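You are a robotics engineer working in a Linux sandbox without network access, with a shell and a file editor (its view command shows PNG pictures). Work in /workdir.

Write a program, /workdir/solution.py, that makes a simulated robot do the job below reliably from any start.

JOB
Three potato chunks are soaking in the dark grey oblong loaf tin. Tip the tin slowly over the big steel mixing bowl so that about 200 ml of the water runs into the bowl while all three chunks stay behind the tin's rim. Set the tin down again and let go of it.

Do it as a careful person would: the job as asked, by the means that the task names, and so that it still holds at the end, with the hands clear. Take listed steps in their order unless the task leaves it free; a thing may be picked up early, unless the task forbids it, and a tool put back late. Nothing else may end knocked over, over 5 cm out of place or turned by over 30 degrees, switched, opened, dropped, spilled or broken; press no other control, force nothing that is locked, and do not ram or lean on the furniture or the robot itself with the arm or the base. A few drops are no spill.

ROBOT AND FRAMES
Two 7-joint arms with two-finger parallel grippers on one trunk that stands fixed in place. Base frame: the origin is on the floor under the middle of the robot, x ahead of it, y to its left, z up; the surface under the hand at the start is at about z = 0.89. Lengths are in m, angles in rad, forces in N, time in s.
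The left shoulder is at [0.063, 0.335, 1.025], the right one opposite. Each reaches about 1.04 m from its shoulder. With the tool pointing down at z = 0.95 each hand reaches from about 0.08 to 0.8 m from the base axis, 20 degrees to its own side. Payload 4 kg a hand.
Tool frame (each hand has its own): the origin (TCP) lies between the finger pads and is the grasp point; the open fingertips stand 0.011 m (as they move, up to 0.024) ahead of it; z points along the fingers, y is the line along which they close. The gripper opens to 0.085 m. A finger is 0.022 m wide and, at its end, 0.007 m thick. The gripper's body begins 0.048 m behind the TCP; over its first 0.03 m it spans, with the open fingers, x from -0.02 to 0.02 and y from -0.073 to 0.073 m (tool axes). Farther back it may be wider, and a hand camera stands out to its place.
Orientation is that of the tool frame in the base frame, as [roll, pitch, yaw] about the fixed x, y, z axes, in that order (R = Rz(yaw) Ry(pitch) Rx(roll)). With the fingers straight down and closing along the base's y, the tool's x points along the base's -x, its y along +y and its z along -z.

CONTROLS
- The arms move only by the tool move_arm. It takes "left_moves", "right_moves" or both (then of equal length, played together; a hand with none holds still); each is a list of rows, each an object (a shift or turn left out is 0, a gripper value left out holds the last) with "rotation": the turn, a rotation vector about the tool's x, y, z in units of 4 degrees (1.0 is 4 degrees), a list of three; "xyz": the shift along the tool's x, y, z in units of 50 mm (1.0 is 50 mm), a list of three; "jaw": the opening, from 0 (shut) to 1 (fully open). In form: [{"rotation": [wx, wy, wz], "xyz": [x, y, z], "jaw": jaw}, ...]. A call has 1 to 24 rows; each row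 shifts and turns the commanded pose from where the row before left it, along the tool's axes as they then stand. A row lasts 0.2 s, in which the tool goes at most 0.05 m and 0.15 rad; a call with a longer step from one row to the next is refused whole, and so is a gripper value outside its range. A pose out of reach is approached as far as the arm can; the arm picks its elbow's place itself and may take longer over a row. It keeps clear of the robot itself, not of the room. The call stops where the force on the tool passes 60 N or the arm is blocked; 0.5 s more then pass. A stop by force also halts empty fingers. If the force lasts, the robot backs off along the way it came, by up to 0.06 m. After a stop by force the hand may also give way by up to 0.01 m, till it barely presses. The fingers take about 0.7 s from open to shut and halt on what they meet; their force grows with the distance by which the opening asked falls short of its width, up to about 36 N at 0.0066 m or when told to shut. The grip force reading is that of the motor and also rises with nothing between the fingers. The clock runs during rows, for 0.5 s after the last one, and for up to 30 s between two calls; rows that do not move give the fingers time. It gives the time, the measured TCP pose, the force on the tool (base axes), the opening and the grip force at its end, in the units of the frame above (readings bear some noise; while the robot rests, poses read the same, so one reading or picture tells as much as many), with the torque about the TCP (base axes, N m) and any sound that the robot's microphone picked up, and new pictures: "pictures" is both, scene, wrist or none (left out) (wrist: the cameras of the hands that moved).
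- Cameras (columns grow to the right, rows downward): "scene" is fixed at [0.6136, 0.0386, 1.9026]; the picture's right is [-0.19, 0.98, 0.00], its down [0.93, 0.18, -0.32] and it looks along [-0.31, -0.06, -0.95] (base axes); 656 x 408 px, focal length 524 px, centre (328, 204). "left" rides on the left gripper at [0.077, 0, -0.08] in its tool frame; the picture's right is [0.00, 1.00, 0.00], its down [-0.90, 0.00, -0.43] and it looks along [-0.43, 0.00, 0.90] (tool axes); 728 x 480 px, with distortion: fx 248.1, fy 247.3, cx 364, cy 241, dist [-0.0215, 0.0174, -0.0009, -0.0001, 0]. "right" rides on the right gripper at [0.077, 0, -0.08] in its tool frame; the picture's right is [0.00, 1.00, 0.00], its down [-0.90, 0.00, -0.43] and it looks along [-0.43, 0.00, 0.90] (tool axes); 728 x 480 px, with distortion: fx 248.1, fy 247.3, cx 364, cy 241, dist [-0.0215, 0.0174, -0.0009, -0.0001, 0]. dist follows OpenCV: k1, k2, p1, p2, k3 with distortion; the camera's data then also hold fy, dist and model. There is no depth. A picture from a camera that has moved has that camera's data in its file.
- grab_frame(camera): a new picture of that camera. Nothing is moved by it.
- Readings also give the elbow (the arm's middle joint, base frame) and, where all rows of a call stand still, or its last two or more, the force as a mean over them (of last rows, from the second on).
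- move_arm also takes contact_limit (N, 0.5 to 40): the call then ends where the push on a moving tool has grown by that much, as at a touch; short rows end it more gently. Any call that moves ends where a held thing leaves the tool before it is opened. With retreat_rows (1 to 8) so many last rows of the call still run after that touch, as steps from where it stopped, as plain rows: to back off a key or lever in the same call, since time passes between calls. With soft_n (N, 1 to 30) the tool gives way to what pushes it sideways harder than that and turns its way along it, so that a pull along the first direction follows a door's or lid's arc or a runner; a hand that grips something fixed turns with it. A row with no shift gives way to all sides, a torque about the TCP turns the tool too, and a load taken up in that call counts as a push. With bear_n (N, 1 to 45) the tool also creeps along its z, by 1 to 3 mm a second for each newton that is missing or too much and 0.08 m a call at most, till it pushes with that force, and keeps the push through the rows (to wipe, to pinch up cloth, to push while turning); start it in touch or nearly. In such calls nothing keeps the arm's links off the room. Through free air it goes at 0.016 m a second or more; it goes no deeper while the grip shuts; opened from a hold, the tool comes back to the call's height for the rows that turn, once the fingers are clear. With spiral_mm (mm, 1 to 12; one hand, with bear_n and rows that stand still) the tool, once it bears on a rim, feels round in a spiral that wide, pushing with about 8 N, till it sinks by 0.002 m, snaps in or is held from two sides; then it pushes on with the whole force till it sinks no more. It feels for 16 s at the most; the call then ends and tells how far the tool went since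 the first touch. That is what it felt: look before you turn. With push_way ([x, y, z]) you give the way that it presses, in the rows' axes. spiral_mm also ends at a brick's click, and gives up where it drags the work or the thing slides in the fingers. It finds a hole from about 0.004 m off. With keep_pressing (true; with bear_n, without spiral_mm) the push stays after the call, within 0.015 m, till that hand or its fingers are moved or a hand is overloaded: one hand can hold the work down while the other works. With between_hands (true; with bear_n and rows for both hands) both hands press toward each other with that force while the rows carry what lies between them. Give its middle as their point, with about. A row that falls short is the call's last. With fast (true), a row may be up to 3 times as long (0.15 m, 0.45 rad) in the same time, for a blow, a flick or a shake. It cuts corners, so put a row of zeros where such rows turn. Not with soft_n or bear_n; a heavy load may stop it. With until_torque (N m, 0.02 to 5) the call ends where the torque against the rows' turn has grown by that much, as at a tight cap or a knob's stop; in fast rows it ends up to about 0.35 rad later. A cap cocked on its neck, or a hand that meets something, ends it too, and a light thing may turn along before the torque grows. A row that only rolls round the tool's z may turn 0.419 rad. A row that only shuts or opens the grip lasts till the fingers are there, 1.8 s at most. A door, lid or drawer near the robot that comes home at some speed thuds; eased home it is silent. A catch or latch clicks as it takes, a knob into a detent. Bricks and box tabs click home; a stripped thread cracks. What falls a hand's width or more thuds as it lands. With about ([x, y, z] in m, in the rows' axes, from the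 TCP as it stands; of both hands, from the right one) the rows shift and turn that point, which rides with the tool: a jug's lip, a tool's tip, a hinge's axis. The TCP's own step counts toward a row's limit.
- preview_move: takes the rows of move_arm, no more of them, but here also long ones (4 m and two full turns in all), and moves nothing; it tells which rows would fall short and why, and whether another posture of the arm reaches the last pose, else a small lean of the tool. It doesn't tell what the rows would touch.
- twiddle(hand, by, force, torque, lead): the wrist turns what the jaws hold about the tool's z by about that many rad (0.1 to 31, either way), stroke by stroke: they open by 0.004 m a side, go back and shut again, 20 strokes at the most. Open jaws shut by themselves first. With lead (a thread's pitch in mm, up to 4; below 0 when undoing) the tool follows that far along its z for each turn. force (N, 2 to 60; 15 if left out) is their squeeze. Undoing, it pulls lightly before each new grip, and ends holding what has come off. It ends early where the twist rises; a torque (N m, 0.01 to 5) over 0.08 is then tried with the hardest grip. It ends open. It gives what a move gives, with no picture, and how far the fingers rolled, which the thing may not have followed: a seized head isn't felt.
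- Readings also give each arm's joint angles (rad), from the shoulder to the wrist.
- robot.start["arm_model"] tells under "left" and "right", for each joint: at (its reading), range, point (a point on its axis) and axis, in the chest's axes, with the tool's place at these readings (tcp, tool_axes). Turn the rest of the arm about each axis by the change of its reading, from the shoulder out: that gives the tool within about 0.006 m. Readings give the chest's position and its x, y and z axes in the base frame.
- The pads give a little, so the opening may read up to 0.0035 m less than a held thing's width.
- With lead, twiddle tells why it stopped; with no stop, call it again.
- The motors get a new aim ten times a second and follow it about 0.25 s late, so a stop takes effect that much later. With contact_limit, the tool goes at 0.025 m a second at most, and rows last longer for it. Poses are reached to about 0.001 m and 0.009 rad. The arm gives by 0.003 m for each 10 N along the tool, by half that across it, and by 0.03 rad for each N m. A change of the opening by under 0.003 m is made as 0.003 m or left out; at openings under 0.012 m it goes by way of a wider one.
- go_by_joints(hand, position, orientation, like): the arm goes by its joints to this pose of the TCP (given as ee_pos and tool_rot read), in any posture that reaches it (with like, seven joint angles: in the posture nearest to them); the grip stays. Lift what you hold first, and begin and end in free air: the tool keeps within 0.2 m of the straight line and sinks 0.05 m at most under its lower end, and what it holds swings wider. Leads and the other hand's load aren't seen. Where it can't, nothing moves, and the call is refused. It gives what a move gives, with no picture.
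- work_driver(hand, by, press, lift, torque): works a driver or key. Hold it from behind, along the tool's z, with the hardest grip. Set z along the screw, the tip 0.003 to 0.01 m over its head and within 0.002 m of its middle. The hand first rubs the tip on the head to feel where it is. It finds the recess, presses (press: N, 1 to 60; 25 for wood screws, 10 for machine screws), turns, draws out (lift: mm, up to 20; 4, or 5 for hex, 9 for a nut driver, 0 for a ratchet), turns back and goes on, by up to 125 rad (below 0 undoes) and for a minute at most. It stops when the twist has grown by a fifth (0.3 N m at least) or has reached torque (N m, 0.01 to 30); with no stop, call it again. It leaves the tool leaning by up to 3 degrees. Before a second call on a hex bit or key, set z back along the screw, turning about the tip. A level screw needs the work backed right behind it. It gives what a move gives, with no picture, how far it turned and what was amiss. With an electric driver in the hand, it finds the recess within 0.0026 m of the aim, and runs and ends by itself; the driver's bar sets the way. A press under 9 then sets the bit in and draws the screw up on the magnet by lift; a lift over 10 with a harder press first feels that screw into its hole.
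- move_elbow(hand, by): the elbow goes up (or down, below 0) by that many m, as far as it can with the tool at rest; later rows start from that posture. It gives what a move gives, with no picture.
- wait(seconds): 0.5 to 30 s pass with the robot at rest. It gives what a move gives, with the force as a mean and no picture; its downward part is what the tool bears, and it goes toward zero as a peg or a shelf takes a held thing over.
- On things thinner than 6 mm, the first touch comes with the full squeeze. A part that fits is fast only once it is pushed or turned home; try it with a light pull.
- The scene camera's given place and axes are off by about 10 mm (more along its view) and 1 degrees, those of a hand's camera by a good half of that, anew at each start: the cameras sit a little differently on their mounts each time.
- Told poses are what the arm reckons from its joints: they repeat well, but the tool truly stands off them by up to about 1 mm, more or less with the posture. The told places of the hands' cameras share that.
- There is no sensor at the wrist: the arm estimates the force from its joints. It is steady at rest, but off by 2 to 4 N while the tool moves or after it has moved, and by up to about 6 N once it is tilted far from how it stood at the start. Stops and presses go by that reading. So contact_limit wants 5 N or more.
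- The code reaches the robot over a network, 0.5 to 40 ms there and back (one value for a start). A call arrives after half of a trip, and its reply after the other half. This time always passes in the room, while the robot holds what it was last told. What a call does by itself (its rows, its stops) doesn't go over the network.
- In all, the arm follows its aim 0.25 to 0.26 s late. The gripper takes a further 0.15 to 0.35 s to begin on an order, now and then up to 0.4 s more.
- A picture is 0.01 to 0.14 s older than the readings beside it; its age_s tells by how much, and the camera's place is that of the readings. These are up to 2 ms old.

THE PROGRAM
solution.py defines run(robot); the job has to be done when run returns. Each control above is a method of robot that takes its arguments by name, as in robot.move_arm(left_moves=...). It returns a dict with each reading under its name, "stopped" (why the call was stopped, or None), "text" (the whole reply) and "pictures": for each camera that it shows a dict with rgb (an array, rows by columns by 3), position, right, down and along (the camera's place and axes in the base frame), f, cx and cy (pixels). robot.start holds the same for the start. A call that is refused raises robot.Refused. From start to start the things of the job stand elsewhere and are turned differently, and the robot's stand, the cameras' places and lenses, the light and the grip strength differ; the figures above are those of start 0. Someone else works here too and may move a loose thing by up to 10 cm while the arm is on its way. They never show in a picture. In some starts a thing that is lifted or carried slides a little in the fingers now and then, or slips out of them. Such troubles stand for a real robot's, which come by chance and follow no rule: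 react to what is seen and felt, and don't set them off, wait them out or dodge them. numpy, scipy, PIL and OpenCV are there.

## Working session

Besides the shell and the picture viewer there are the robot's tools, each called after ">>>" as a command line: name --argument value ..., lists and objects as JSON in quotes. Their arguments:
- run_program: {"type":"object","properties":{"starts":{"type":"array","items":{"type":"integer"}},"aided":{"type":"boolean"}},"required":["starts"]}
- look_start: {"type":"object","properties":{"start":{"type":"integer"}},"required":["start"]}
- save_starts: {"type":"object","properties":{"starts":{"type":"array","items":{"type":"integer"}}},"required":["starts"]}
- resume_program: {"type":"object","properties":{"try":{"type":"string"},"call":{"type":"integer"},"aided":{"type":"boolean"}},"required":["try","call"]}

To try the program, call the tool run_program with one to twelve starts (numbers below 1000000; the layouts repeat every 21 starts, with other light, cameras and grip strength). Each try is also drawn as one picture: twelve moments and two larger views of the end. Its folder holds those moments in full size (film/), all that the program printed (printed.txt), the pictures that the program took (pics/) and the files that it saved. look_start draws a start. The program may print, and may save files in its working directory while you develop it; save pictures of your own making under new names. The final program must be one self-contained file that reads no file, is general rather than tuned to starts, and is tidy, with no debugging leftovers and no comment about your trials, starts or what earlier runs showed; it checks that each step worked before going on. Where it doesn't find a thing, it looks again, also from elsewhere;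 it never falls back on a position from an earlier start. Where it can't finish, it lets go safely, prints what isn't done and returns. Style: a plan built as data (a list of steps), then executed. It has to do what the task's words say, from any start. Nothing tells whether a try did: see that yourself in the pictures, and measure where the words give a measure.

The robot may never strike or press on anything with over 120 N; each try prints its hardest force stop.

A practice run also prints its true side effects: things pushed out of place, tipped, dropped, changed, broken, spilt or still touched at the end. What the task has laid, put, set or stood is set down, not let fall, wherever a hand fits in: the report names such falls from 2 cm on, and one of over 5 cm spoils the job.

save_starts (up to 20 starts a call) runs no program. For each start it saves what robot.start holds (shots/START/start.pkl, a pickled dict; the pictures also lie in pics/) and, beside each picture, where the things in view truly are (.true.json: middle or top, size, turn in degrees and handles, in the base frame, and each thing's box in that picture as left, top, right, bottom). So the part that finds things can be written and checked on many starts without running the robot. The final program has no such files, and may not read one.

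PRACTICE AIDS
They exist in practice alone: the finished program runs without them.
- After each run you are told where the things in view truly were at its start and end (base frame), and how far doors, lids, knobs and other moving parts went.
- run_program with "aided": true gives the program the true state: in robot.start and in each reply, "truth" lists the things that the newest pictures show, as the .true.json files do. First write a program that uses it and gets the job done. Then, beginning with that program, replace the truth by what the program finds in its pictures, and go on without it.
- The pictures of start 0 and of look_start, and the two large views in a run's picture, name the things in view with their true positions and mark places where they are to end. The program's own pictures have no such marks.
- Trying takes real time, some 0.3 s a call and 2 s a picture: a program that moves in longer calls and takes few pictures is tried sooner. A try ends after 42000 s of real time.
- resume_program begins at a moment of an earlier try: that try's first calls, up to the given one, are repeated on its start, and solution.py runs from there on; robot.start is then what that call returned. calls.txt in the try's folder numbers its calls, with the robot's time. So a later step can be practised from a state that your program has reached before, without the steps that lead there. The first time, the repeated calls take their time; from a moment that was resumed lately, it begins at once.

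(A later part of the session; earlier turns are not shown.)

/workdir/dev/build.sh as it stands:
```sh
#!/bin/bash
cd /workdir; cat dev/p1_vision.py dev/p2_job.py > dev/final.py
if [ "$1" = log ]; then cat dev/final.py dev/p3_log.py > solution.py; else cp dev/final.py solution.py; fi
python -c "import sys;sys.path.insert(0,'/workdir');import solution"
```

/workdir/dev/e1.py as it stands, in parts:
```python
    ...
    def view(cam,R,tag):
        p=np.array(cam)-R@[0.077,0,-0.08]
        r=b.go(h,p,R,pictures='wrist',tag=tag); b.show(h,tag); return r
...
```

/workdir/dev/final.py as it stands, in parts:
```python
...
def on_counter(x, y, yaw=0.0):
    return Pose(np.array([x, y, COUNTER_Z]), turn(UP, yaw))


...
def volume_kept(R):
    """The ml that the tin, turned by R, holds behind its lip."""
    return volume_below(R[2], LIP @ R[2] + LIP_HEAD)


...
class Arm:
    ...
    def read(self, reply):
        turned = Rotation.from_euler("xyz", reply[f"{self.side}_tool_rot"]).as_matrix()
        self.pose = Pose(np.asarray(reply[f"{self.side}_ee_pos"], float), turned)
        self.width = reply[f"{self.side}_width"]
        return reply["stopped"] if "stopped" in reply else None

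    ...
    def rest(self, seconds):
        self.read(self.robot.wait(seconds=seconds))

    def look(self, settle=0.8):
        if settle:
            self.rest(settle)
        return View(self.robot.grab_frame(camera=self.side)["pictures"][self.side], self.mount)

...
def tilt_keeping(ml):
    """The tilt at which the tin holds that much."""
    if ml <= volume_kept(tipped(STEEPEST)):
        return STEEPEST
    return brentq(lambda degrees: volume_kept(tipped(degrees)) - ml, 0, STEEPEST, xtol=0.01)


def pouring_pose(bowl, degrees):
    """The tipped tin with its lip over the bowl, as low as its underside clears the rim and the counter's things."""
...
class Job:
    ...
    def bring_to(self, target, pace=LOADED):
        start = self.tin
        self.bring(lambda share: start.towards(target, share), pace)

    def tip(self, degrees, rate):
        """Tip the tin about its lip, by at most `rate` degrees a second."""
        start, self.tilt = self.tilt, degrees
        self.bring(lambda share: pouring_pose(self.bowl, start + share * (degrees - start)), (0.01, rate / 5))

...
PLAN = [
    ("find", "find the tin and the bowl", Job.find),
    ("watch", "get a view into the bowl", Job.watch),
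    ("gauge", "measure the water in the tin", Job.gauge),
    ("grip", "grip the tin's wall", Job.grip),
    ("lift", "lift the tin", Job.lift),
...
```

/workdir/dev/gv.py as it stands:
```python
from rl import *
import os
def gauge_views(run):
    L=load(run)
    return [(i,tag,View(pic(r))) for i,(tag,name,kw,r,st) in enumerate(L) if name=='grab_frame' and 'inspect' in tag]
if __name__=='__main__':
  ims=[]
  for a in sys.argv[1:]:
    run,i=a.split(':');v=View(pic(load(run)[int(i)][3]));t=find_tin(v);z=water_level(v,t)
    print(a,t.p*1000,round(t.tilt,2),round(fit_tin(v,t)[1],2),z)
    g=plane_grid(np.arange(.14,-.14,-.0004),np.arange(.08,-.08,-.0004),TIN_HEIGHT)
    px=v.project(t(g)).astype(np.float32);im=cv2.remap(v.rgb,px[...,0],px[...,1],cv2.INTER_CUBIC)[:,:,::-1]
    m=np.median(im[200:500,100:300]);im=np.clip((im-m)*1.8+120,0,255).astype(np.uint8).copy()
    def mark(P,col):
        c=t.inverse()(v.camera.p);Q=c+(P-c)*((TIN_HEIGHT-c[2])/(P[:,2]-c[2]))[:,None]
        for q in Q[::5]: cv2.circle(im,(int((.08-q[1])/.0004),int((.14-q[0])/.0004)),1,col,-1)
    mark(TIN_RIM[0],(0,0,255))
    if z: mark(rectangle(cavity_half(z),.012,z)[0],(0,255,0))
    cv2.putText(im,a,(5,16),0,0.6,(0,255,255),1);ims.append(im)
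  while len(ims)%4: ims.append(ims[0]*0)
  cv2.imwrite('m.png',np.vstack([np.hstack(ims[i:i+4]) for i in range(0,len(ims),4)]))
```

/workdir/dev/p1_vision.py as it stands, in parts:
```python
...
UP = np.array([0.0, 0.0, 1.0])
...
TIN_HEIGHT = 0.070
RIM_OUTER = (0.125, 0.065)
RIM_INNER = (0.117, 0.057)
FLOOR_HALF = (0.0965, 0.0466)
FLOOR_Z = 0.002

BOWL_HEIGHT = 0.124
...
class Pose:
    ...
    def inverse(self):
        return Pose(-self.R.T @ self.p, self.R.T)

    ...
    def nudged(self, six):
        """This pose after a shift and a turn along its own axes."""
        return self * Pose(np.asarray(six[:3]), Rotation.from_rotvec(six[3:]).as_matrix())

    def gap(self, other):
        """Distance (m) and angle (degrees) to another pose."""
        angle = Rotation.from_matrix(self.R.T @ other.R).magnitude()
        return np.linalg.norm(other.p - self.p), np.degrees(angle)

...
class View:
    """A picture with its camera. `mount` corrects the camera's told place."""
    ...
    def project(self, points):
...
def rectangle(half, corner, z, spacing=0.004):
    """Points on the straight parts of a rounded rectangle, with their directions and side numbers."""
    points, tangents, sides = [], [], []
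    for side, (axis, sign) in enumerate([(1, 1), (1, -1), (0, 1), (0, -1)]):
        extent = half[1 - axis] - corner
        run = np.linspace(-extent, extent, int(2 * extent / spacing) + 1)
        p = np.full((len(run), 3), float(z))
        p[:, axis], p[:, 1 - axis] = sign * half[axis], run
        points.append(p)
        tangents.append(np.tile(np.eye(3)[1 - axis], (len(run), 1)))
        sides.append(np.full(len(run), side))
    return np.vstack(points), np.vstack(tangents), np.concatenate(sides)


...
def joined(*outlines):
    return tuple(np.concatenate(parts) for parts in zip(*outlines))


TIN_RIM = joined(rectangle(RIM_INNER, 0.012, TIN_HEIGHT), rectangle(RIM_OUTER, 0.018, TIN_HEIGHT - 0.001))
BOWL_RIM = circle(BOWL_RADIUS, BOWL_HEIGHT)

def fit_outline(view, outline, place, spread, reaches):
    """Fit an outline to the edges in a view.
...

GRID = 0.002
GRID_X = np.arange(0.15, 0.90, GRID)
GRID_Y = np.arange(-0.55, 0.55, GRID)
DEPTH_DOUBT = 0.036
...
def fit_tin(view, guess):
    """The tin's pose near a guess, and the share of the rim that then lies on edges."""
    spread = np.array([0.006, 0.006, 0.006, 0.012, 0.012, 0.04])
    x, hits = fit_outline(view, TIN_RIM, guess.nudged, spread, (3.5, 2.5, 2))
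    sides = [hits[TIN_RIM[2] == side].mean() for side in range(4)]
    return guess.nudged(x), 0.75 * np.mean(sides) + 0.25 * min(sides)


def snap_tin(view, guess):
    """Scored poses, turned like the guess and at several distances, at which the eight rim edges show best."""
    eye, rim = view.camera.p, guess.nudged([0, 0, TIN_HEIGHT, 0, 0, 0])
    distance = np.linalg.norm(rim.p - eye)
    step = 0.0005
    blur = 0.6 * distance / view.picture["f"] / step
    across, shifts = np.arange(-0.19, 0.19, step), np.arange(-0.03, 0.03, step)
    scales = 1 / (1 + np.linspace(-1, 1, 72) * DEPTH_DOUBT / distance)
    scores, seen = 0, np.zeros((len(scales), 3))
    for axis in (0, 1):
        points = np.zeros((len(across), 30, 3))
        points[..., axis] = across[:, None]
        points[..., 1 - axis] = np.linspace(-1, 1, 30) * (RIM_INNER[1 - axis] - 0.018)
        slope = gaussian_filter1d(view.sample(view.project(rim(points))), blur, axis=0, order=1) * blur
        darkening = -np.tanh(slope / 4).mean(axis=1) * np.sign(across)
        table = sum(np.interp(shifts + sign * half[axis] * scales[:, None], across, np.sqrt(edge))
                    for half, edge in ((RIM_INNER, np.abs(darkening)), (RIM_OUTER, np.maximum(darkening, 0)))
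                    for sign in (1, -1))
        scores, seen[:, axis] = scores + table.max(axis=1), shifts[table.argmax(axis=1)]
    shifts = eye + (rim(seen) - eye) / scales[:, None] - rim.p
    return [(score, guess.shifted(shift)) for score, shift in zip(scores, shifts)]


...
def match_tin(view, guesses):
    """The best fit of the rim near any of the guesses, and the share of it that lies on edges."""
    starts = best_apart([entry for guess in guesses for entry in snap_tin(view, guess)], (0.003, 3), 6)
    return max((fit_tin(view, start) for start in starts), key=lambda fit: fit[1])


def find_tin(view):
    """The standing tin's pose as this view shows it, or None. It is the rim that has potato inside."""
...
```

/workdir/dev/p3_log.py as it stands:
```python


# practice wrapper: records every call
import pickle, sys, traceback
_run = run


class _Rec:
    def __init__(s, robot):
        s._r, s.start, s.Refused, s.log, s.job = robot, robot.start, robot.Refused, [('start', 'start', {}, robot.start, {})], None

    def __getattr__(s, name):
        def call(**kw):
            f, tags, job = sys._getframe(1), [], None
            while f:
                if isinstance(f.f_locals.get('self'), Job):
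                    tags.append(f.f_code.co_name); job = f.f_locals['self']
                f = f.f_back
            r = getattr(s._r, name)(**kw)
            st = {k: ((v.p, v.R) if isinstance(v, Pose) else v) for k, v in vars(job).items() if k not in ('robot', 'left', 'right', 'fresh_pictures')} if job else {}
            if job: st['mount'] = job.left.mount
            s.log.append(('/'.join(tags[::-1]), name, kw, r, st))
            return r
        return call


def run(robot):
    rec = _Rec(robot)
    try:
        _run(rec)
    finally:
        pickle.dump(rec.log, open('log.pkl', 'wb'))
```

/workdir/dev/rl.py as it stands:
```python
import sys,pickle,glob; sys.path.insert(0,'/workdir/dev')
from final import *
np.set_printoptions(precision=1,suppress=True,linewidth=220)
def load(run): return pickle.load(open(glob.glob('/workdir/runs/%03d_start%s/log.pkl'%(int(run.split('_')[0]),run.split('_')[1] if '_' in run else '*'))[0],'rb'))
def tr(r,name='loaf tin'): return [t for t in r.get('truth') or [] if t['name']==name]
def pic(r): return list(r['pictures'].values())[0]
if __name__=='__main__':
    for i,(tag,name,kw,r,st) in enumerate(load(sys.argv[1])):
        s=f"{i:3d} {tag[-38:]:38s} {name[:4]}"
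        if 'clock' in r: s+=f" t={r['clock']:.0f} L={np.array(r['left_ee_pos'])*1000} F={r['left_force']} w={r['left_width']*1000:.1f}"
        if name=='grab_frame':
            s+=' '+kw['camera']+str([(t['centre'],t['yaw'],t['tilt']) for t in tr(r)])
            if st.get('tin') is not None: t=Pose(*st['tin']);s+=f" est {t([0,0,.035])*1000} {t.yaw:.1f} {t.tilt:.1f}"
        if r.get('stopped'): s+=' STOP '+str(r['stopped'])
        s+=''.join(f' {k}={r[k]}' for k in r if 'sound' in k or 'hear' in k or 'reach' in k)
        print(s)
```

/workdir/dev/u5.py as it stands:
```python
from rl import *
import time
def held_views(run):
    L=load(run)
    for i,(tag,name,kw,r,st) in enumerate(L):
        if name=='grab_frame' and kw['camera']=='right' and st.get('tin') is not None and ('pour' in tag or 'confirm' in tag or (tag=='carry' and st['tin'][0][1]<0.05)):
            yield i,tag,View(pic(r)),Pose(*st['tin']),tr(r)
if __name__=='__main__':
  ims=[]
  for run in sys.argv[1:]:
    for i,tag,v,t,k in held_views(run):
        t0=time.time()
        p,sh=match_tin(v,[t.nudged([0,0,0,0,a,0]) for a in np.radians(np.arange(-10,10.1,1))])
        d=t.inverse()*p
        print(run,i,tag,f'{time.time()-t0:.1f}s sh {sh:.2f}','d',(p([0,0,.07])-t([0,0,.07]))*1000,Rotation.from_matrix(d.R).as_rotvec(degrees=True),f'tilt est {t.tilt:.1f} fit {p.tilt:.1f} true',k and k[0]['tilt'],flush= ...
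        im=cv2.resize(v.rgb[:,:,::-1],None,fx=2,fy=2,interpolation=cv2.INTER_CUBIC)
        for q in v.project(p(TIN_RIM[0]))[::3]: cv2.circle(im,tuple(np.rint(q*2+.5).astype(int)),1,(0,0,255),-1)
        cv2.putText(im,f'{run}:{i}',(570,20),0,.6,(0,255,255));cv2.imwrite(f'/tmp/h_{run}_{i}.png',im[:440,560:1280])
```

View /workdir/dev/m.png

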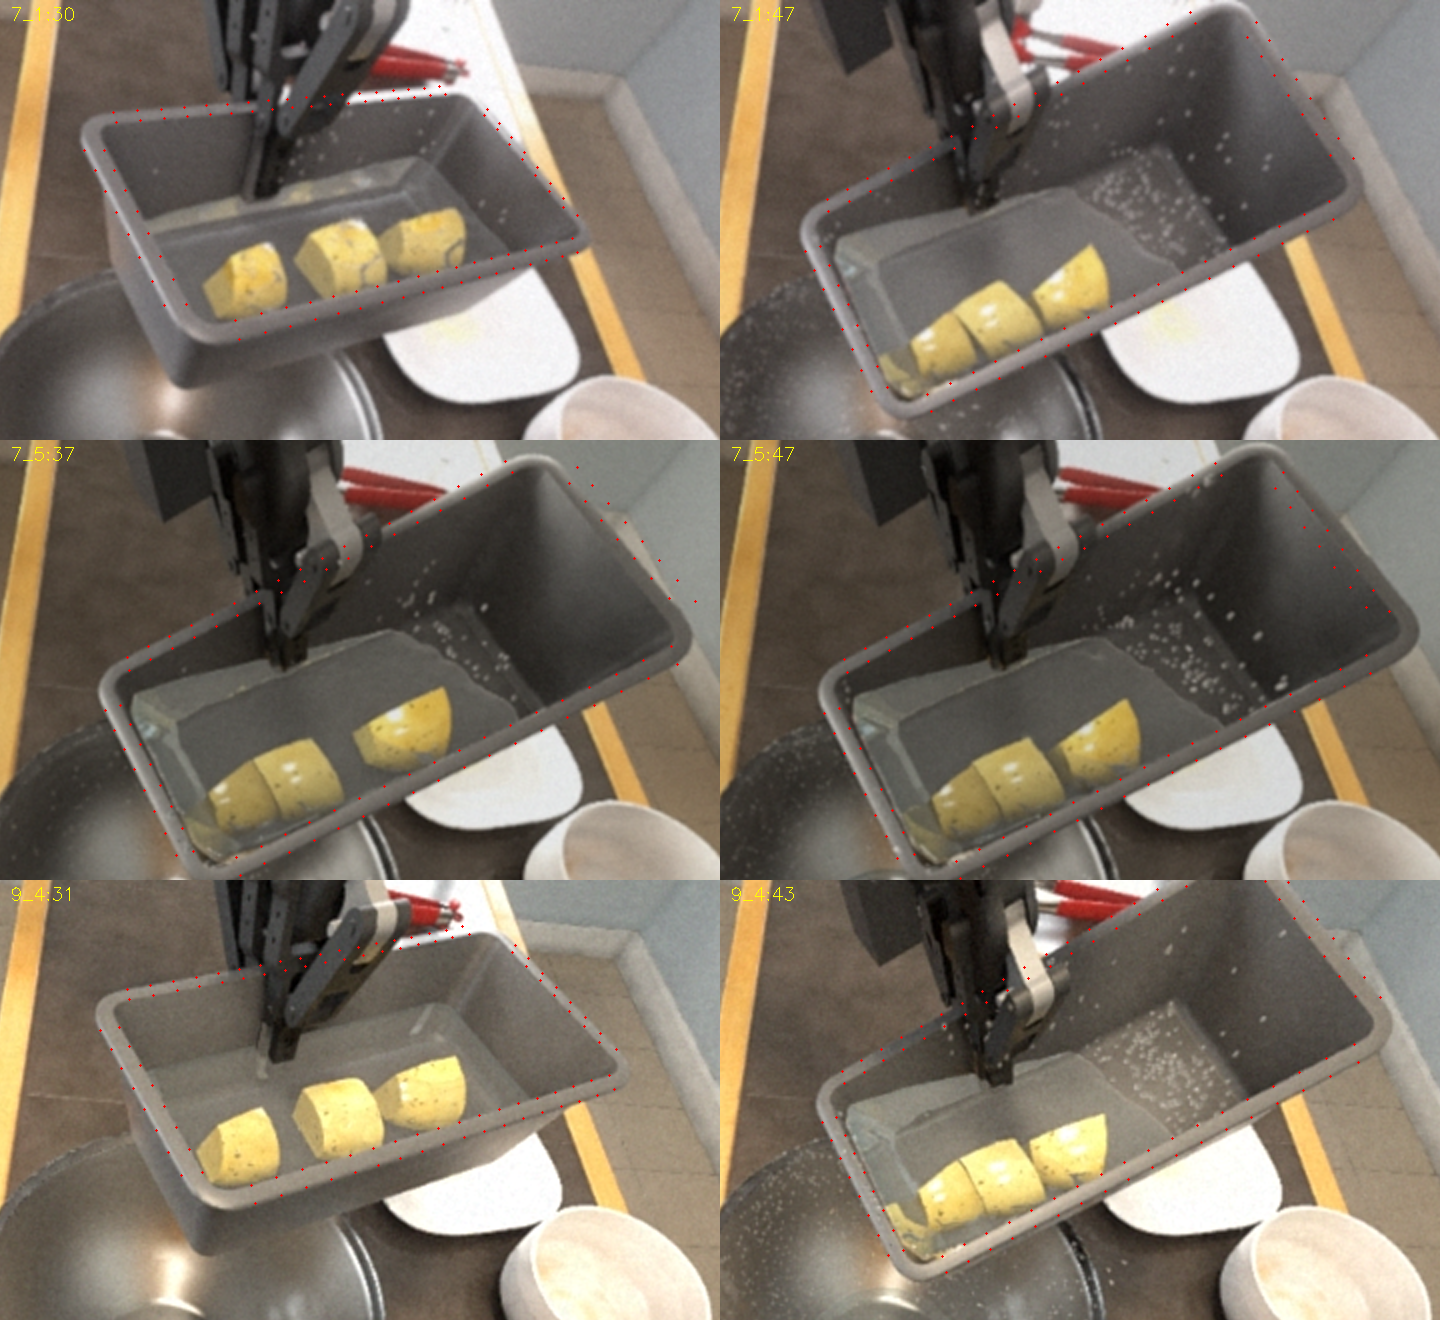

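```bash
cd /workdir/dev && cp p1_vision.py p1_flat.py && python - <<'E'
s=open('p1_vision.py').read()
s=s.replace('''RIM_INNER = (0.117, 0.057)
''','''RIM_INNER = (0.117, 0.057)
RIM_MIDDLE = np.array([0.121, 0.061, 0.066])
RIM_ROLL = 0.004
''')
s=s.replace('''TIN_RIM = joined(rectangle(RIM_INNER, 0.012, TIN_HEIGHT), rectangle(RIM_OUTER, 0.018, TIN_HEIGHT - 0.001))
''','''def rim_slant(eye, axis, sign, outer):
    """The angle from which an eye (in the tin's frame) sees an edge of the rolled rim; outward is positive."""
    slant = np.arctan2(sign * eye[axis] - RIM_MIDDLE[axis], eye[2] - RIM_MIDDLE[2])
    return np.minimum(slant, 1.0) if outer else np.maximum(slant, 0)


def tin_rim(eye):
    """The outer and inner edges of the rolled rim as an eye (in the tin's frame) sees them."""
    edges = []
    for outer in (True, False):
        points, tangents, sides = rectangle(RIM_MIDDLE, 0.014, RIM_MIDDLE[2])
        for side, (axis, sign) in enumerate(SIDES):
            slant = rim_slant(eye, axis, sign, outer)
            points[sides == side] += (RIM_ROLL if outer else -RIM_ROLL) * (
                sign * np.cos(slant) * np.eye(3)[axis] - np.sin(slant) * UP)
        edges.append((points, tangents, sides))
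    return joined(*edges)


''')
s=s.replace("enumerate([(1, 1), (1, -1), (0, 1), (0, -1)])","enumerate(SIDES)").replace("RIM_ROLL = 0.004\n","RIM_ROLL = 0.004\nSIDES = [(1, 1), (1, -1), (0, 1), (0, -1)]\n")
s=s.replace('''    x, hits = fit_outline(view, TIN_RIM, guess.nudged, spread, (3.5, 2.5, 2))
    sides = [hits[TIN_RIM[2] == side].mean() for side in range(4)]''','''    rim = tin_rim(guess.inverse()(view.camera.p))
    x, hits = fit_outline(view, rim, guess.nudged, spread, (3.5, 2.5, 2))
    sides = [hits[rim[2] == side].mean() for side in range(4)]''')
s=s.replace("eye, rim = view.camera.p, guess.nudged([0, 0, TIN_HEIGHT, 0, 0, 0])","eye, rim = view.camera.p, guess.nudged([0, 0, RIM_MIDDLE[2], 0, 0, 0])")
a=s.index("        table = sum(np.interp");b=s.index("        scores, seen[:, axis]")
s=s[:a]+'''        table = 0
        for sign in (1, -1):
            for outer, contrast in ((True, np.maximum(darkening, -OPP * darkening)), (False, np.abs(darkening))):
                slant = rim_slant(guess.inverse()(eye), axis, sign, outer)
                edge = sign * (RIM_MIDDLE[axis] + (RIM_ROLL if outer else -RIM_ROLL) / np.cos(slant))
                table = table + np.interp(shifts + edge * scales[:, None], across, np.sqrt(contrast))
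'''+s[b:]
s=s.replace("GRID = 0.002\n","GRID = 0.002\nOPP = 0.5\n")
open('p1_vision.py','w').write(s)
E
./build.sh log; cd /workdir/dev; sed -i 's/p(TIN_RIM\[0\])/p(tin_rim(p.inverse()(v.camera.p))[0])/' u5.py; sed -i 's/mark(TIN_RIM\[0\]/mark(tin_rim(t.inverse()(v.camera.p))[0]/' gv.py
python u5.py 6_0 7_1 7_3 > o0 & python u5.py 7_5 9_4 > o1; wait; cat o0 o1
```

```text
6_0 28 carry 0.3s sh 0.62 d [1.8 4.2 2.9] [ 0.4 -0.7 -0.6] tilt est 2.9 fit 3.3 true 3
6_0 36 pour 0.3s sh 0.59 d [ 2.4  4.2 -3.1] [-0.9 -5.1  0.4] tilt est 19.7 fit 24.4 true 23
6_0 57 confirm 0.3s sh 0.73 d [6.7 8.3 1. ] [ 0.4 -0.  -0. ] tilt est 0.0 fit 0.4 true 0
7_1 30 carry 0.3s sh 0.63 d [-2.3  3.1 -3.9] [ 0.9  4.9 -0.6] tilt est 0.4 fit 5.0 true 4
7_1 37 pour 0.3s sh 0.65 d [ -0.5  12.  -18.4] [ 1.1  2.4 -1.6] tilt est 22.1 fit 20.2 true 19
7_1 42 pour 0.3s sh 0.68 d [-1.6  4.8 -5.2] [ 1.1  4.7 -1. ] tilt est 23.2 fit 19.1 true 20
7_1 47 pour 0.3s sh 0.67 d [-2.   4.7 -4.6] [ 0.8  5.1 -0.8] tilt est 23.9 fit 19.3 true 20
7_1 68 confirm 0.2s sh 0.94 d [-5.4  8.  -3.5] [-0.4  0.4 -0.4] tilt est 0.0 fit 0.5 true 0
7_3 30 carry 0.3s sh 0.66 d [ 5.4  6.3 -9.1] [ 0.8  0.1 -0.2] tilt est 0.2 fit 1.1 true 1
7_3 38 pour 0.3s sh 0.66 d [  6.6  13.2 -22.3] [-1.5 -1.4 -1.2] tilt est 22.9 fit 23.9 true 23
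7_3 43 pour 0.3s sh 0.60 d [ 4.5  3.2 -6. ] [-1.  -0.5 -0.5] tilt est 24.8 fit 25.1 true 25
7_3 48 pour 0.3s sh 0.64 d [  6.9  12.5 -22. ] [-1.7 -1.3 -1.1] tilt est 25.2 fit 26.1 true 25
7_3 69 confirm 0.3s sh 0.81 d [  6.1  10.5 -10.8] [ 0.2 -0.  -0.2] tilt est 0.0 fit 0.2 true 0
7_5 30 carry 0.3s sh 0.64 d [-1.1 -4.9  7.4] [-0.3  0.4  1. ] tilt est 0.3 fit 0.7 true 1
7_5 37 pour 0.3s sh 0.62 d [-1.6 -5.5  6.5] [-0.5  0.6 -0.3] tilt est 20.8 fit 20.1 true 18
7_5 42 pour 0.3s sh 0.65 d [-1.9 -6.   7.5] [-1.9  1.2 -0.3] tilt est 22.1 fit 20.5 true 19
7_5 47 pour 0.3s sh 0.64 d [-1.  -4.6  3.8] [-0.9  4.   0.6] tilt est 22.5 fit 18.4 true 20
7_5 52 pour 0.3s sh 0.60 d [-1.3 -4.2  4.5] [0.5 2.4 0.3] tilt est 24.6 fit 22.4 true 22
7_5 73 confirm 0.3s sh 0.92 d [-1.3 -1.4  1.8] [-0.3 -0.5  0.6] tilt est 0.0 fit 0.6 true 0
9_4 31 carry 0.2s sh 0.65 d [2.2 2.7 3.7] [-0.1 -2.1 -1.2] tilt est 0.4 fit 1.8 true 0
9_4 38 pour 0.3s sh 0.58 d [ 0.5  8.1 -3.2] [ 1.7  0.4 -0.2] tilt est 20.4 fit 20.5 true 20
9_4 43 pour 0.3s sh 0.60 d [ 0.6  6.8 -2.1] [ 1.2  0.6 -0.2] tilt est 20.9 fit 20.6 true 21
9_4 48 pour 0.3s sh 0.60 d [0.2 3.  1.9] [-0.1 -1.7 -0.8] tilt est 21.3 fit 22.9 true 21
9_4 70 confirm 0.3s sh 0.91 d [3.8 6.3 4.6] [ 0.3 -0.2 -0.2] tilt est 0.0 fit 0.4 true 0
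```

```bash
cd /workdir/dev && cat > u6.py <<'E'
from u5 import *
import importlib,p1_flat as F
ims=[]
for run,j in (('9_4',31),('7_3',30),('7_3',43),('7_5',42)):
    for i,tag,v,t,k in held_views(run):
        if i!=j: continue
        fv=F.View(v.picture);ft=F.Pose(t.p,t.R)
        p,sh=F.match_tin(fv,[ft.nudged([0,0,0,0,a,0]) for a in np.radians(np.arange(-10,10.1,1))])
        p=Pose(p.p,p.R);eye=p.inverse()(v.camera.p);row=[]
        for axis,sign in SIDES:
            a=np.arange(-.015,.015,.0001);r=np.linspace(-1,1,360)*(RIM_MIDDLE[1-axis]+.01)
            sl=np.arctan2(sign*eye[axis]-RIM_MIDDLE[axis],eye[2]-.07)
            P=np.zeros((len(a),len(r),3));P[...,axis]=sign*(RIM_MIDDLE[axis]+a[:,None]*np.cos(sl));P[...,1-axis]=r;P[...,2]=.07-a[:,None]*np.sin(sl)
            px=v.project(p(P)).astype(np.float32);im=cv2.remap(v.rgb,px[...,0],px[...,1],cv2.INTER_CUBIC)[:,:,::-1]
            im=np.clip((im-np.median(im))*2.2+120,0,255).astype(np.uint8).copy()
            for mm in range(-10,11,2): cv2.line(im,(170,150+mm*10),(190 if mm==0 else 180,150+mm*10),(0,0,255))
            cv2.putText(im,f'{run}:{i} {axis},{sign} sl {np.degrees(sl):.0f}',(3,14),0,.5,(0,255,255));row.append(im)
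        ims.append(np.hstack(row))
cv2.imwrite('m.png',np.vstack(ims))
E
python u6.py
```

```text
(no output)
```

View /workdir/dev/m.png

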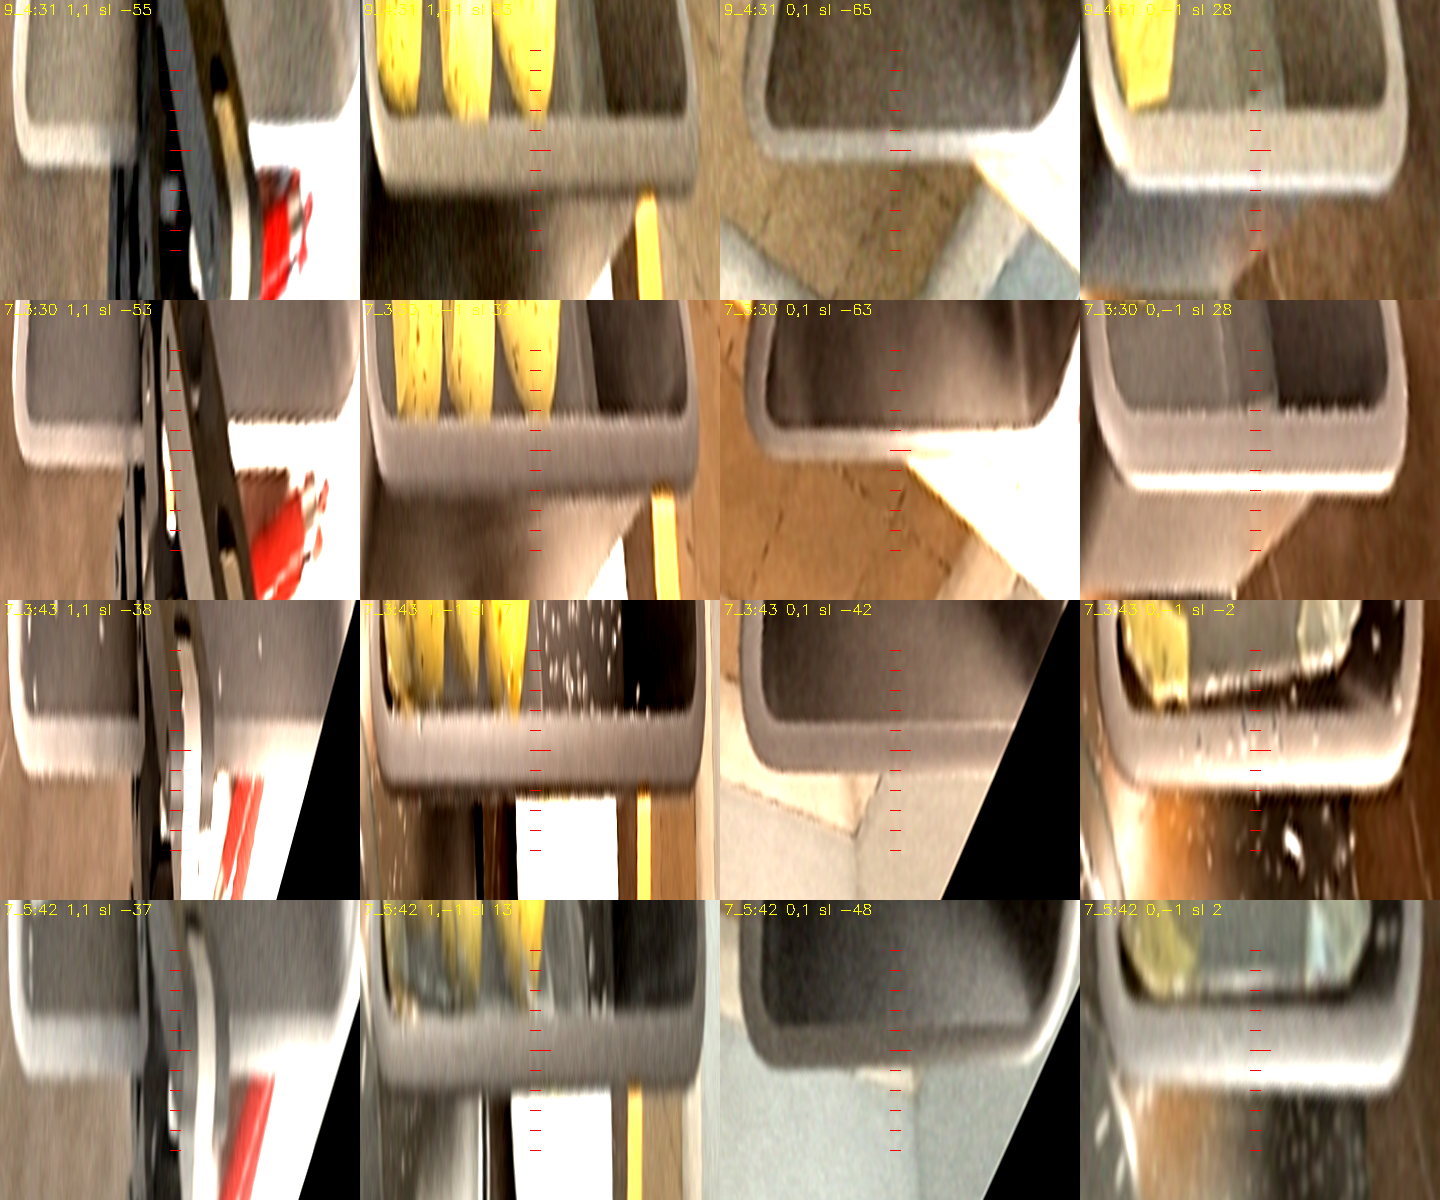

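```bash
cd /workdir/dev && cp p1_flat.py p1_vision.py && sed -i 's/np.maximum(darkening, 0))/np.maximum(darkening, -OPP * darkening))/; s/^GRID = 0.002$/GRID = 0.002\nOPP = 0.5/' p1_vision.py && ./build.sh log; cd /workdir/dev; sed -i 's/p(tin_rim(p.inverse()(v.camera.p))\[0\])/p(TIN_RIM[0])/' u5.py; sed -i 's/mark(tin_rim(t.inverse()(v.camera.p))\[0\]/mark(TIN_RIM[0]/' gv.py
python u5.py 6_0 7_1 7_3 > o0 & python u5.py 7_5 9_4 > o1; wait; cat o0 o1
cat > u7.py <<'E'
from rl import *
D=pickle.load(open('gv.pkl','rb'))
for a,p,t,wrong in D[int(sys.argv[1])::2]:
    v=View(p);q=find_tin(v);g=q.gap(Pose(*t))
    if g[0]>.0005: print(a,g)
E
python u7.py 0 > o0 & python u7.py 1 > o1; wait; cat o0 o1
```

```text
6_0 28 carry 0.2s sh 0.86 d [ 1.7  4.6 -0.9] [ 0.1 -0.6 -0.4] tilt est 2.9 fit 3.0 true 3
6_0 36 pour 0.3s sh 0.73 d [ 3.6  4.6 -5.3] [-0.8 -4.2  0.7] tilt est 19.7 fit 23.6 true 23
6_0 57 confirm 0.2s sh 0.83 d [ 6.6  6.7 -1.7] [ 0.9 -0.3 -0.2] tilt est 0.0 fit 0.9 true 0
7_1 30 carry 0.3s sh 0.69 d [-2.9  3.9 -8.1] [ 1.   4.8 -0.6] tilt est 0.4 fit 4.9 true 4
7_1 37 pour 0.3s sh 0.76 d [-1.3  6.1 -9.4] [ 1.7  4.4 -1. ] tilt est 22.1 fit 18.6 true 19
7_1 42 pour 0.3s sh 0.78 d [-0.8  6.1 -9.2] [ 1.4  4.5 -1.1] tilt est 23.2 fit 19.5 true 20
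7_1 47 pour 0.3s sh 0.76 d [-1.1  5.3 -7.8] [ 0.2  5.5 -0.8] tilt est 23.9 fit 18.8 true 20
7_1 68 confirm 0.2s sh 0.85 d [-5.5  6.8 -6.3] [ 0.2  0.4 -0.6] tilt est 0.0 fit 0.4 true 0
7_3 30 carry 0.3s sh 0.80 d [  5.4   6.7 -13. ] [ 0.7  0.1 -0. ] tilt est 0.2 fit 0.9 true 1
7_3 38 pour 0.3s sh 0.73 d [  5.6   7.6 -13.5] [ 0.4  0.4 -0.1] tilt est 22.9 fit 22.6 true 23
7_3 43 pour 0.2s sh 0.78 d [  6.1   7.9 -14.4] [ 0.8  0.1 -0.3] tilt est 24.8 fit 24.9 true 25
7_3 48 pour 0.3s sh 0.79 d [  6.2   7.4 -13.6] [ 0.5  0.4 -0.1] tilt est 25.2 fit 25.0 true 25
7_3 69 confirm 0.2s sh 0.86 d [  6.1   9.  -13.6] [ 0.5 -0.   0. ] tilt est 0.0 fit 0.5 true 0
7_5 30 carry 0.4s sh 0.80 d [-0.6 -3.9  3. ] [-0.3  0.3  0.8] tilt est 0.3 fit 0.6 true 1
7_5 37 pour 0.4s sh 0.83 d [-0.4 -3.4  0.9] [0.4 2.5 0.2] tilt est 20.8 fit 18.5 true 18
7_5 42 pour 0.3s sh 0.78 d [-0.4 -3.6  1.3] [0.3 2.5 0.2] tilt est 22.1 fit 19.8 true 19
7_5 47 pour 0.3s sh 0.76 d [-0.3 -3.8  0.9] [0.4 2.8 0.4] tilt est 22.5 fit 20.0 true 20
7_5 52 pour 0.3s sh 0.75 d [-0.2 -3.4  1.3] [0.2 2.9 0.4] tilt est 24.6 fit 21.9 true 22
7_5 73 confirm 0.2s sh 0.86 d [-1.3 -3.7 -0.3] [ 0.1 -0.3  0.9] tilt est 0.0 fit 0.3 true 0
9_4 31 carry 0.2s sh 0.81 d [0.5 2.4 0.6] [ 0.4 -0.7 -0.2] tilt est 0.4 fit 0.6 true 0
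9_4 38 pour 0.3s sh 0.72 d [ 0.9  4.8 -1. ] [ 0.3 -0.7 -0.5] tilt est 20.4 fit 21.1 true 20
9_4 43 pour 0.3s sh 0.69 d [ 1.1  3.9 -0.6] [ 0.3 -1.  -0.6] tilt est 20.9 fit 22.0 true 21
9_4 48 pour 0.3s sh 0.73 d [ 1.1  3.7 -0.5] [ 0.3 -1.  -0.6] tilt est 21.3 fit 22.3 true 21
9_4 70 confirm 0.2s sh 0.86 d [3.5 5.5 1.8] [ 1.3 -0.5 -0.2] tilt est 0.0 fit 1.4 true 0
```

```bash
cd /workdir/dev && cat > e6.py <<'E'


# experiment: pour on the counter to compare the spill report with the level drop
def _carry(self):
    self.bowl = on_counter(self.home.p[0] + 0.0, self.home.p[1] - 0.10)
    self.bring_to(pouring_pose(self.bowl, 0))


def _pour(self):
    self.tip(max(0, tilt_keeping(self.water) - 3), 5)
    self.tip(tilt_keeping(self.water - 200), 1.5)
    self.left.rest(7)
    self.right.look(0)
    print('by tilt', self.water - volume_kept(self.tin.R), self.tin.tilt)


PLAN[5] = ('carry', '', _carry)
PLAN[6] = ('pour', '', _pour)
E
cd /workdir && cat dev/final.py dev/e6.py dev/p3_log.py > solution.py
```

```text
(no output)
```

>>> run_program --starts '[0,2,3]' --aided true

```text
start 0: the program ran to its end; ended at 124 s after 52 calls; force stops 0; side effects: spilled 135 ml or g; something was spilt; picture: runs/010_start0/film.png
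truly, at the start (base frame, m): loaf tin middle [0.43, 0.17, 0.925], turned 180.0 degrees; steel mixing bowl middle [0.464, -0.139, 0.952], turned 6.0 degrees; potato chunk middle [0.431, 0.168, 0.91], turned 180.0 degrees; potato chunk middle [0.496, 0.168, 0.909], turned 180.0 degrees; wire clasp middle [0.68, -0.237, 1.029], turned to 0.0 degrees (shut 0.0, open 150.0); rosemary sprig middle [0.446, -0.453, 0.966], turned 134.0 degrees; red onion slice middle [0.485, -0.416, 0.938], turned -153.0 degrees; salt jar lid middle [0.703, -0.288, 1.03], turned to -0.0 degrees (shut 0.0, open 125.0); red onion slice middle [0.495, -0.428, 0.936], turned 134.0 degrees; red onion slice middle [0.429, -0.439, 0.921], turned 9.0 degrees; potato chunk middle [0.454, -0.434, 0.923], turned 114.0 degrees; green pepper strip middle [0.364, -0.468, 0.939], turned 178.0 degrees; potato chunk middle [0.411, -0.462, 0.931], turned -125.0 degrees; orange pepper strip middle [0.411, -0.478, 0.948], turned 161.0 degrees; potato chunk middle [0.528, -0.427, 0.934], turned -58.0 degrees; rosemary sprig middle [0.321, -0.496, 0.958], turned 16.0 degrees
truly, at the end (base frame, m): loaf tin middle [0.431, 0.169, 0.925], turned -180.0 degrees; steel mixing bowl middle [0.464, -0.139, 0.952], turned 6.0 degrees; potato chunk middle [0.382, 0.146, 0.91], turned 176.0 degrees; potato chunk middle [0.419, 0.144, 0.909], turned 164.0 degrees; potato chunk middle [0.346, 0.162, 0.907], turned -177.0 degrees; rosemary sprig middle [0.446, -0.453, 0.966], turned 134.0 degrees; red onion slice middle [0.485, -0.416, 0.938], turned -153.0 degrees; wire clasp middle [0.68, -0.237, 1.029], turned to 0.0 degrees (shut 0.0, open 150.0); red onion slice middle [0.495, -0.428, 0.936], turned 134.0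 degrees; potato chunk middle [0.528, -0.427, 0.934], turned -58.0 degrees; salt jar lid middle [0.703, -0.288, 1.03], turned to -0.0 degrees (shut 0.0, open 125.0); orange pepper strip middle [0.411, -0.478, 0.948], turned 161.0 degrees; tomato wedge middle [0.51, -0.42, 0.905], turned -42.0 degrees; potato chunk middle [0.5, -0.476, 0.944], turned -33.0 degrees; potato chunk middle [0.452, -0.47, 0.933], turned -14.0 degrees; tomato wedge middle [0.517, -0.457, 0.928], turned -26.0 degrees
truly, parts that move: wire clasp turns from 0 (shut) to 150 (open) degrees: 0 at the start, 0 to 0 on the way, 0 at the end; salt jar lid turns from 0 (shut) to 125 (open) degrees: -0 at the start, -0 to -0 on the way, -0 at the end
The tin holds 681 ml.
by tilt 205.44265037434877 21.61388594761832
The tin holds 534 ml, less by 148; bowl None; chunks 0.86.
Done.

start 2: the program ran to its end; ended at 122 s after 53 calls; force stops 0; side effects: spilled 151 ml or g; something was spilt; picture: runs/010_start2/film.png
truly, at the start (base frame, m): loaf tin middle [0.48, 0.17, 0.925], turned 180.0 degrees; steel mixing bowl middle [0.513, -0.146, 0.952], turned -98.0 degrees; potato chunk middle [0.416, 0.168, 0.907], turned -179.0 degrees; potato chunk middle [0.481, 0.168, 0.91], turned 179.0 degrees; potato chunk middle [0.546, 0.169, 0.909], turned 180.0 degrees; wire clasp middle [0.73, -0.237, 1.029], turned to 0.0 degrees (shut 0.0, open 150.0); rosemary sprig middle [0.496, -0.453, 0.966], turned 134.0 degrees; red onion slice middle [0.535, -0.416, 0.938], turned -153.0 degrees; green pepper strip middle [0.414, -0.468, 0.939], turned 178.0 degrees
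truly, at the end (base frame, m): loaf tin middle [0.48, 0.17, 0.925], turned 180.0 degrees; steel mixing bowl middle [0.513, -0.146, 0.952], turned -98.0 degrees; potato chunk middle [0.432, 0.145, 0.91], turned -175.0 degrees; potato chunk middle [0.469, 0.146, 0.909], turned 163.0 degrees; potato chunk middle [0.396, 0.147, 0.907], turned -177.0 degrees; wire clasp middle [0.73, -0.237, 1.029], turned to 0.0 degrees (shut 0.0, open 150.0); salt jar lid middle [0.753, -0.288, 1.03], turned to -0.0 degrees (shut 0.0, open 125.0); rosemary sprig middle [0.371, -0.496, 0.958], turned 16.0 degrees; potato chunk middle [0.366, -0.496, 0.931], turned -56.0 degrees; rosemary sprig middle [0.372, -0.528, 0.965], turned -92.0 degrees; salt jar middle [0.754, -0.288, 0.954], turned -155.0 degrees; lamb piece middle [0.391, -0.524, 0.914], turned 160.0 degrees; lemon half middle [0.719, -0.401, 0.904]; potato chunk middle [0.326, -0.518, 0.929], turned 132.0 degrees; white onion slice middle [0.356, -0.534, 0.927], turned 33.0 degrees; pepper shaker middle [0.765, -0.375, 0.938], turned 180.0 degrees
truly, parts that move: wire clasp turns from 0 (shut) to 150 (open) degrees: 0 at the start, 0 to 0 on the way, 0 at the end; salt jar lid turns from 0 (shut) to 125 (open) degrees: -0 at the start, -0 to -0 on the way, -0 at the end
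The tin holds 613 ml.
by tilt 213.48800495117445 24.376815556904642
The tin holds 441 ml, less by 172; bowl None; chunks 0.87.
Done.

start 3: the program crashed; ended at 120 s after 53 calls; force stops 0; side effects: spilled 108 ml or g; loaf tin is still touched; something was spilt; picture: runs/010_start3/film.png
truly, at the start (base frame, m): loaf tin middle [0.43, 0.22, 0.925], turned 180.0 degrees; steel mixing bowl middle [0.435, -0.11, 0.952], turned 2.0 degrees; potato chunk middle [0.367, 0.218, 0.907], turned -180.0 degrees; potato chunk middle [0.431, 0.218, 0.91], turned 179.0 degrees; potato chunk middle [0.496, 0.219, 0.909], turned -180.0 degrees; wire clasp middle [0.68, -0.187, 1.029], turned to 0.0 degrees (shut 0.0, open 150.0); rosemary sprig middle [0.447, -0.403, 0.966], turned 134.0 degrees; red onion slice middle [0.485, -0.366, 0.938], turned -153.0 degrees; salt jar lid middle [0.704, -0.238, 1.03], turned to -0.0 degrees (shut 0.0, open 125.0); red onion slice middle [0.495, -0.378, 0.936], turned 134.0 degrees; potato chunk middle [0.454, -0.384, 0.923], turned 114.0 degrees; green pepper strip middle [0.364, -0.418, 0.939], turned 178.0 degrees; potato chunk middle [0.411, -0.412, 0.931], turned -125.0 degrees; orange pepper strip middle [0.411, -0.428, 0.948], turned 161.0 degrees; potato chunk middle [0.528, -0.377, 0.934], turned -58.0 degrees; rosemary sprig middle [0.321, -0.446, 0.958], turned 16.0 degrees
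truly, at the end (base frame, m): loaf tin middle [0.427, 0.22, 0.925], turned 179.0 degrees; steel mixing bowl middle [0.435, -0.11, 0.952], turned 2.0 degrees; potato chunk middle [0.417, 0.196, 0.909], turned 162.0 degrees; potato chunk middle [0.378, 0.202, 0.91], turned -177.0 degrees; potato chunk middle [0.343, 0.193, 0.907], turned -177.0 degrees; rosemary sprig middle [0.447, -0.403, 0.966], turned 134.0 degrees; red onion slice middle [0.485, -0.366, 0.938], turned -153.0 degrees; red onion slice middle [0.495, -0.378, 0.936], turned 134.0 degrees; potato chunk middle [0.454, -0.384, 0.923], turned 114.0 degrees; orange pepper strip middle [0.411, -0.428, 0.948], turned 161.0 degrees; potato chunk middle [0.411, -0.412, 0.931], turned -125.0 degrees; green pepper strip middle [0.364, -0.418, 0.939], turned 178.0 degrees; potato chunk middle [0.528, -0.377, 0.934], turned -58.0 degrees; potato chunk middle [0.452, -0.42, 0.933], turned -14.0 degrees; potato chunk middle [0.5, -0.426, 0.944], turned -33.0 degrees; red pepper strip middle [0.381, -0.446, 0.945], turned -143.0 degrees
truly, parts that move: wire clasp turns from 0 (shut) to 150 (open) degrees: 0 at the start, 0 to 0 on the way, 0 at the end; salt jar lid turns from 0 (shut) to 125 (open) degrees: -0 at the start, -0 to -0 on the way, -0 at the end
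The tin holds 576 ml.
by tilt 197.05529952858012 25.170509978696437
Step 'set down': the tin did not come down on the counter.
Traceback (most recent call last):
  File "solution.py", line 817, in run
    step(job)
    ~~~~^^^^^
  File "solution.py", line 775, in set_down
    raise Setback("the tin did not come down on the counter")
<run_path>.Setback: the tin did not come down on the counter

During handling of the above exception, another exception occurred:

Traceback (most recent call last):
  File "solution.py", line 876, in run
    _run(rec)
    ~~~~^^^^^
  File "solution.py", line 824, in run
    job.give_up()
    ~~~~~~~~~~~^^
  File "solution.py", line 790, in give_up
    self.set_down()
    ~~~~~~~~~~~~~^^
  File "solution.py", line 775, in set_down
    raise Setback("the tin did not come down on the counter")
<run_path>.Setback: the tin did not come down on the counter
```

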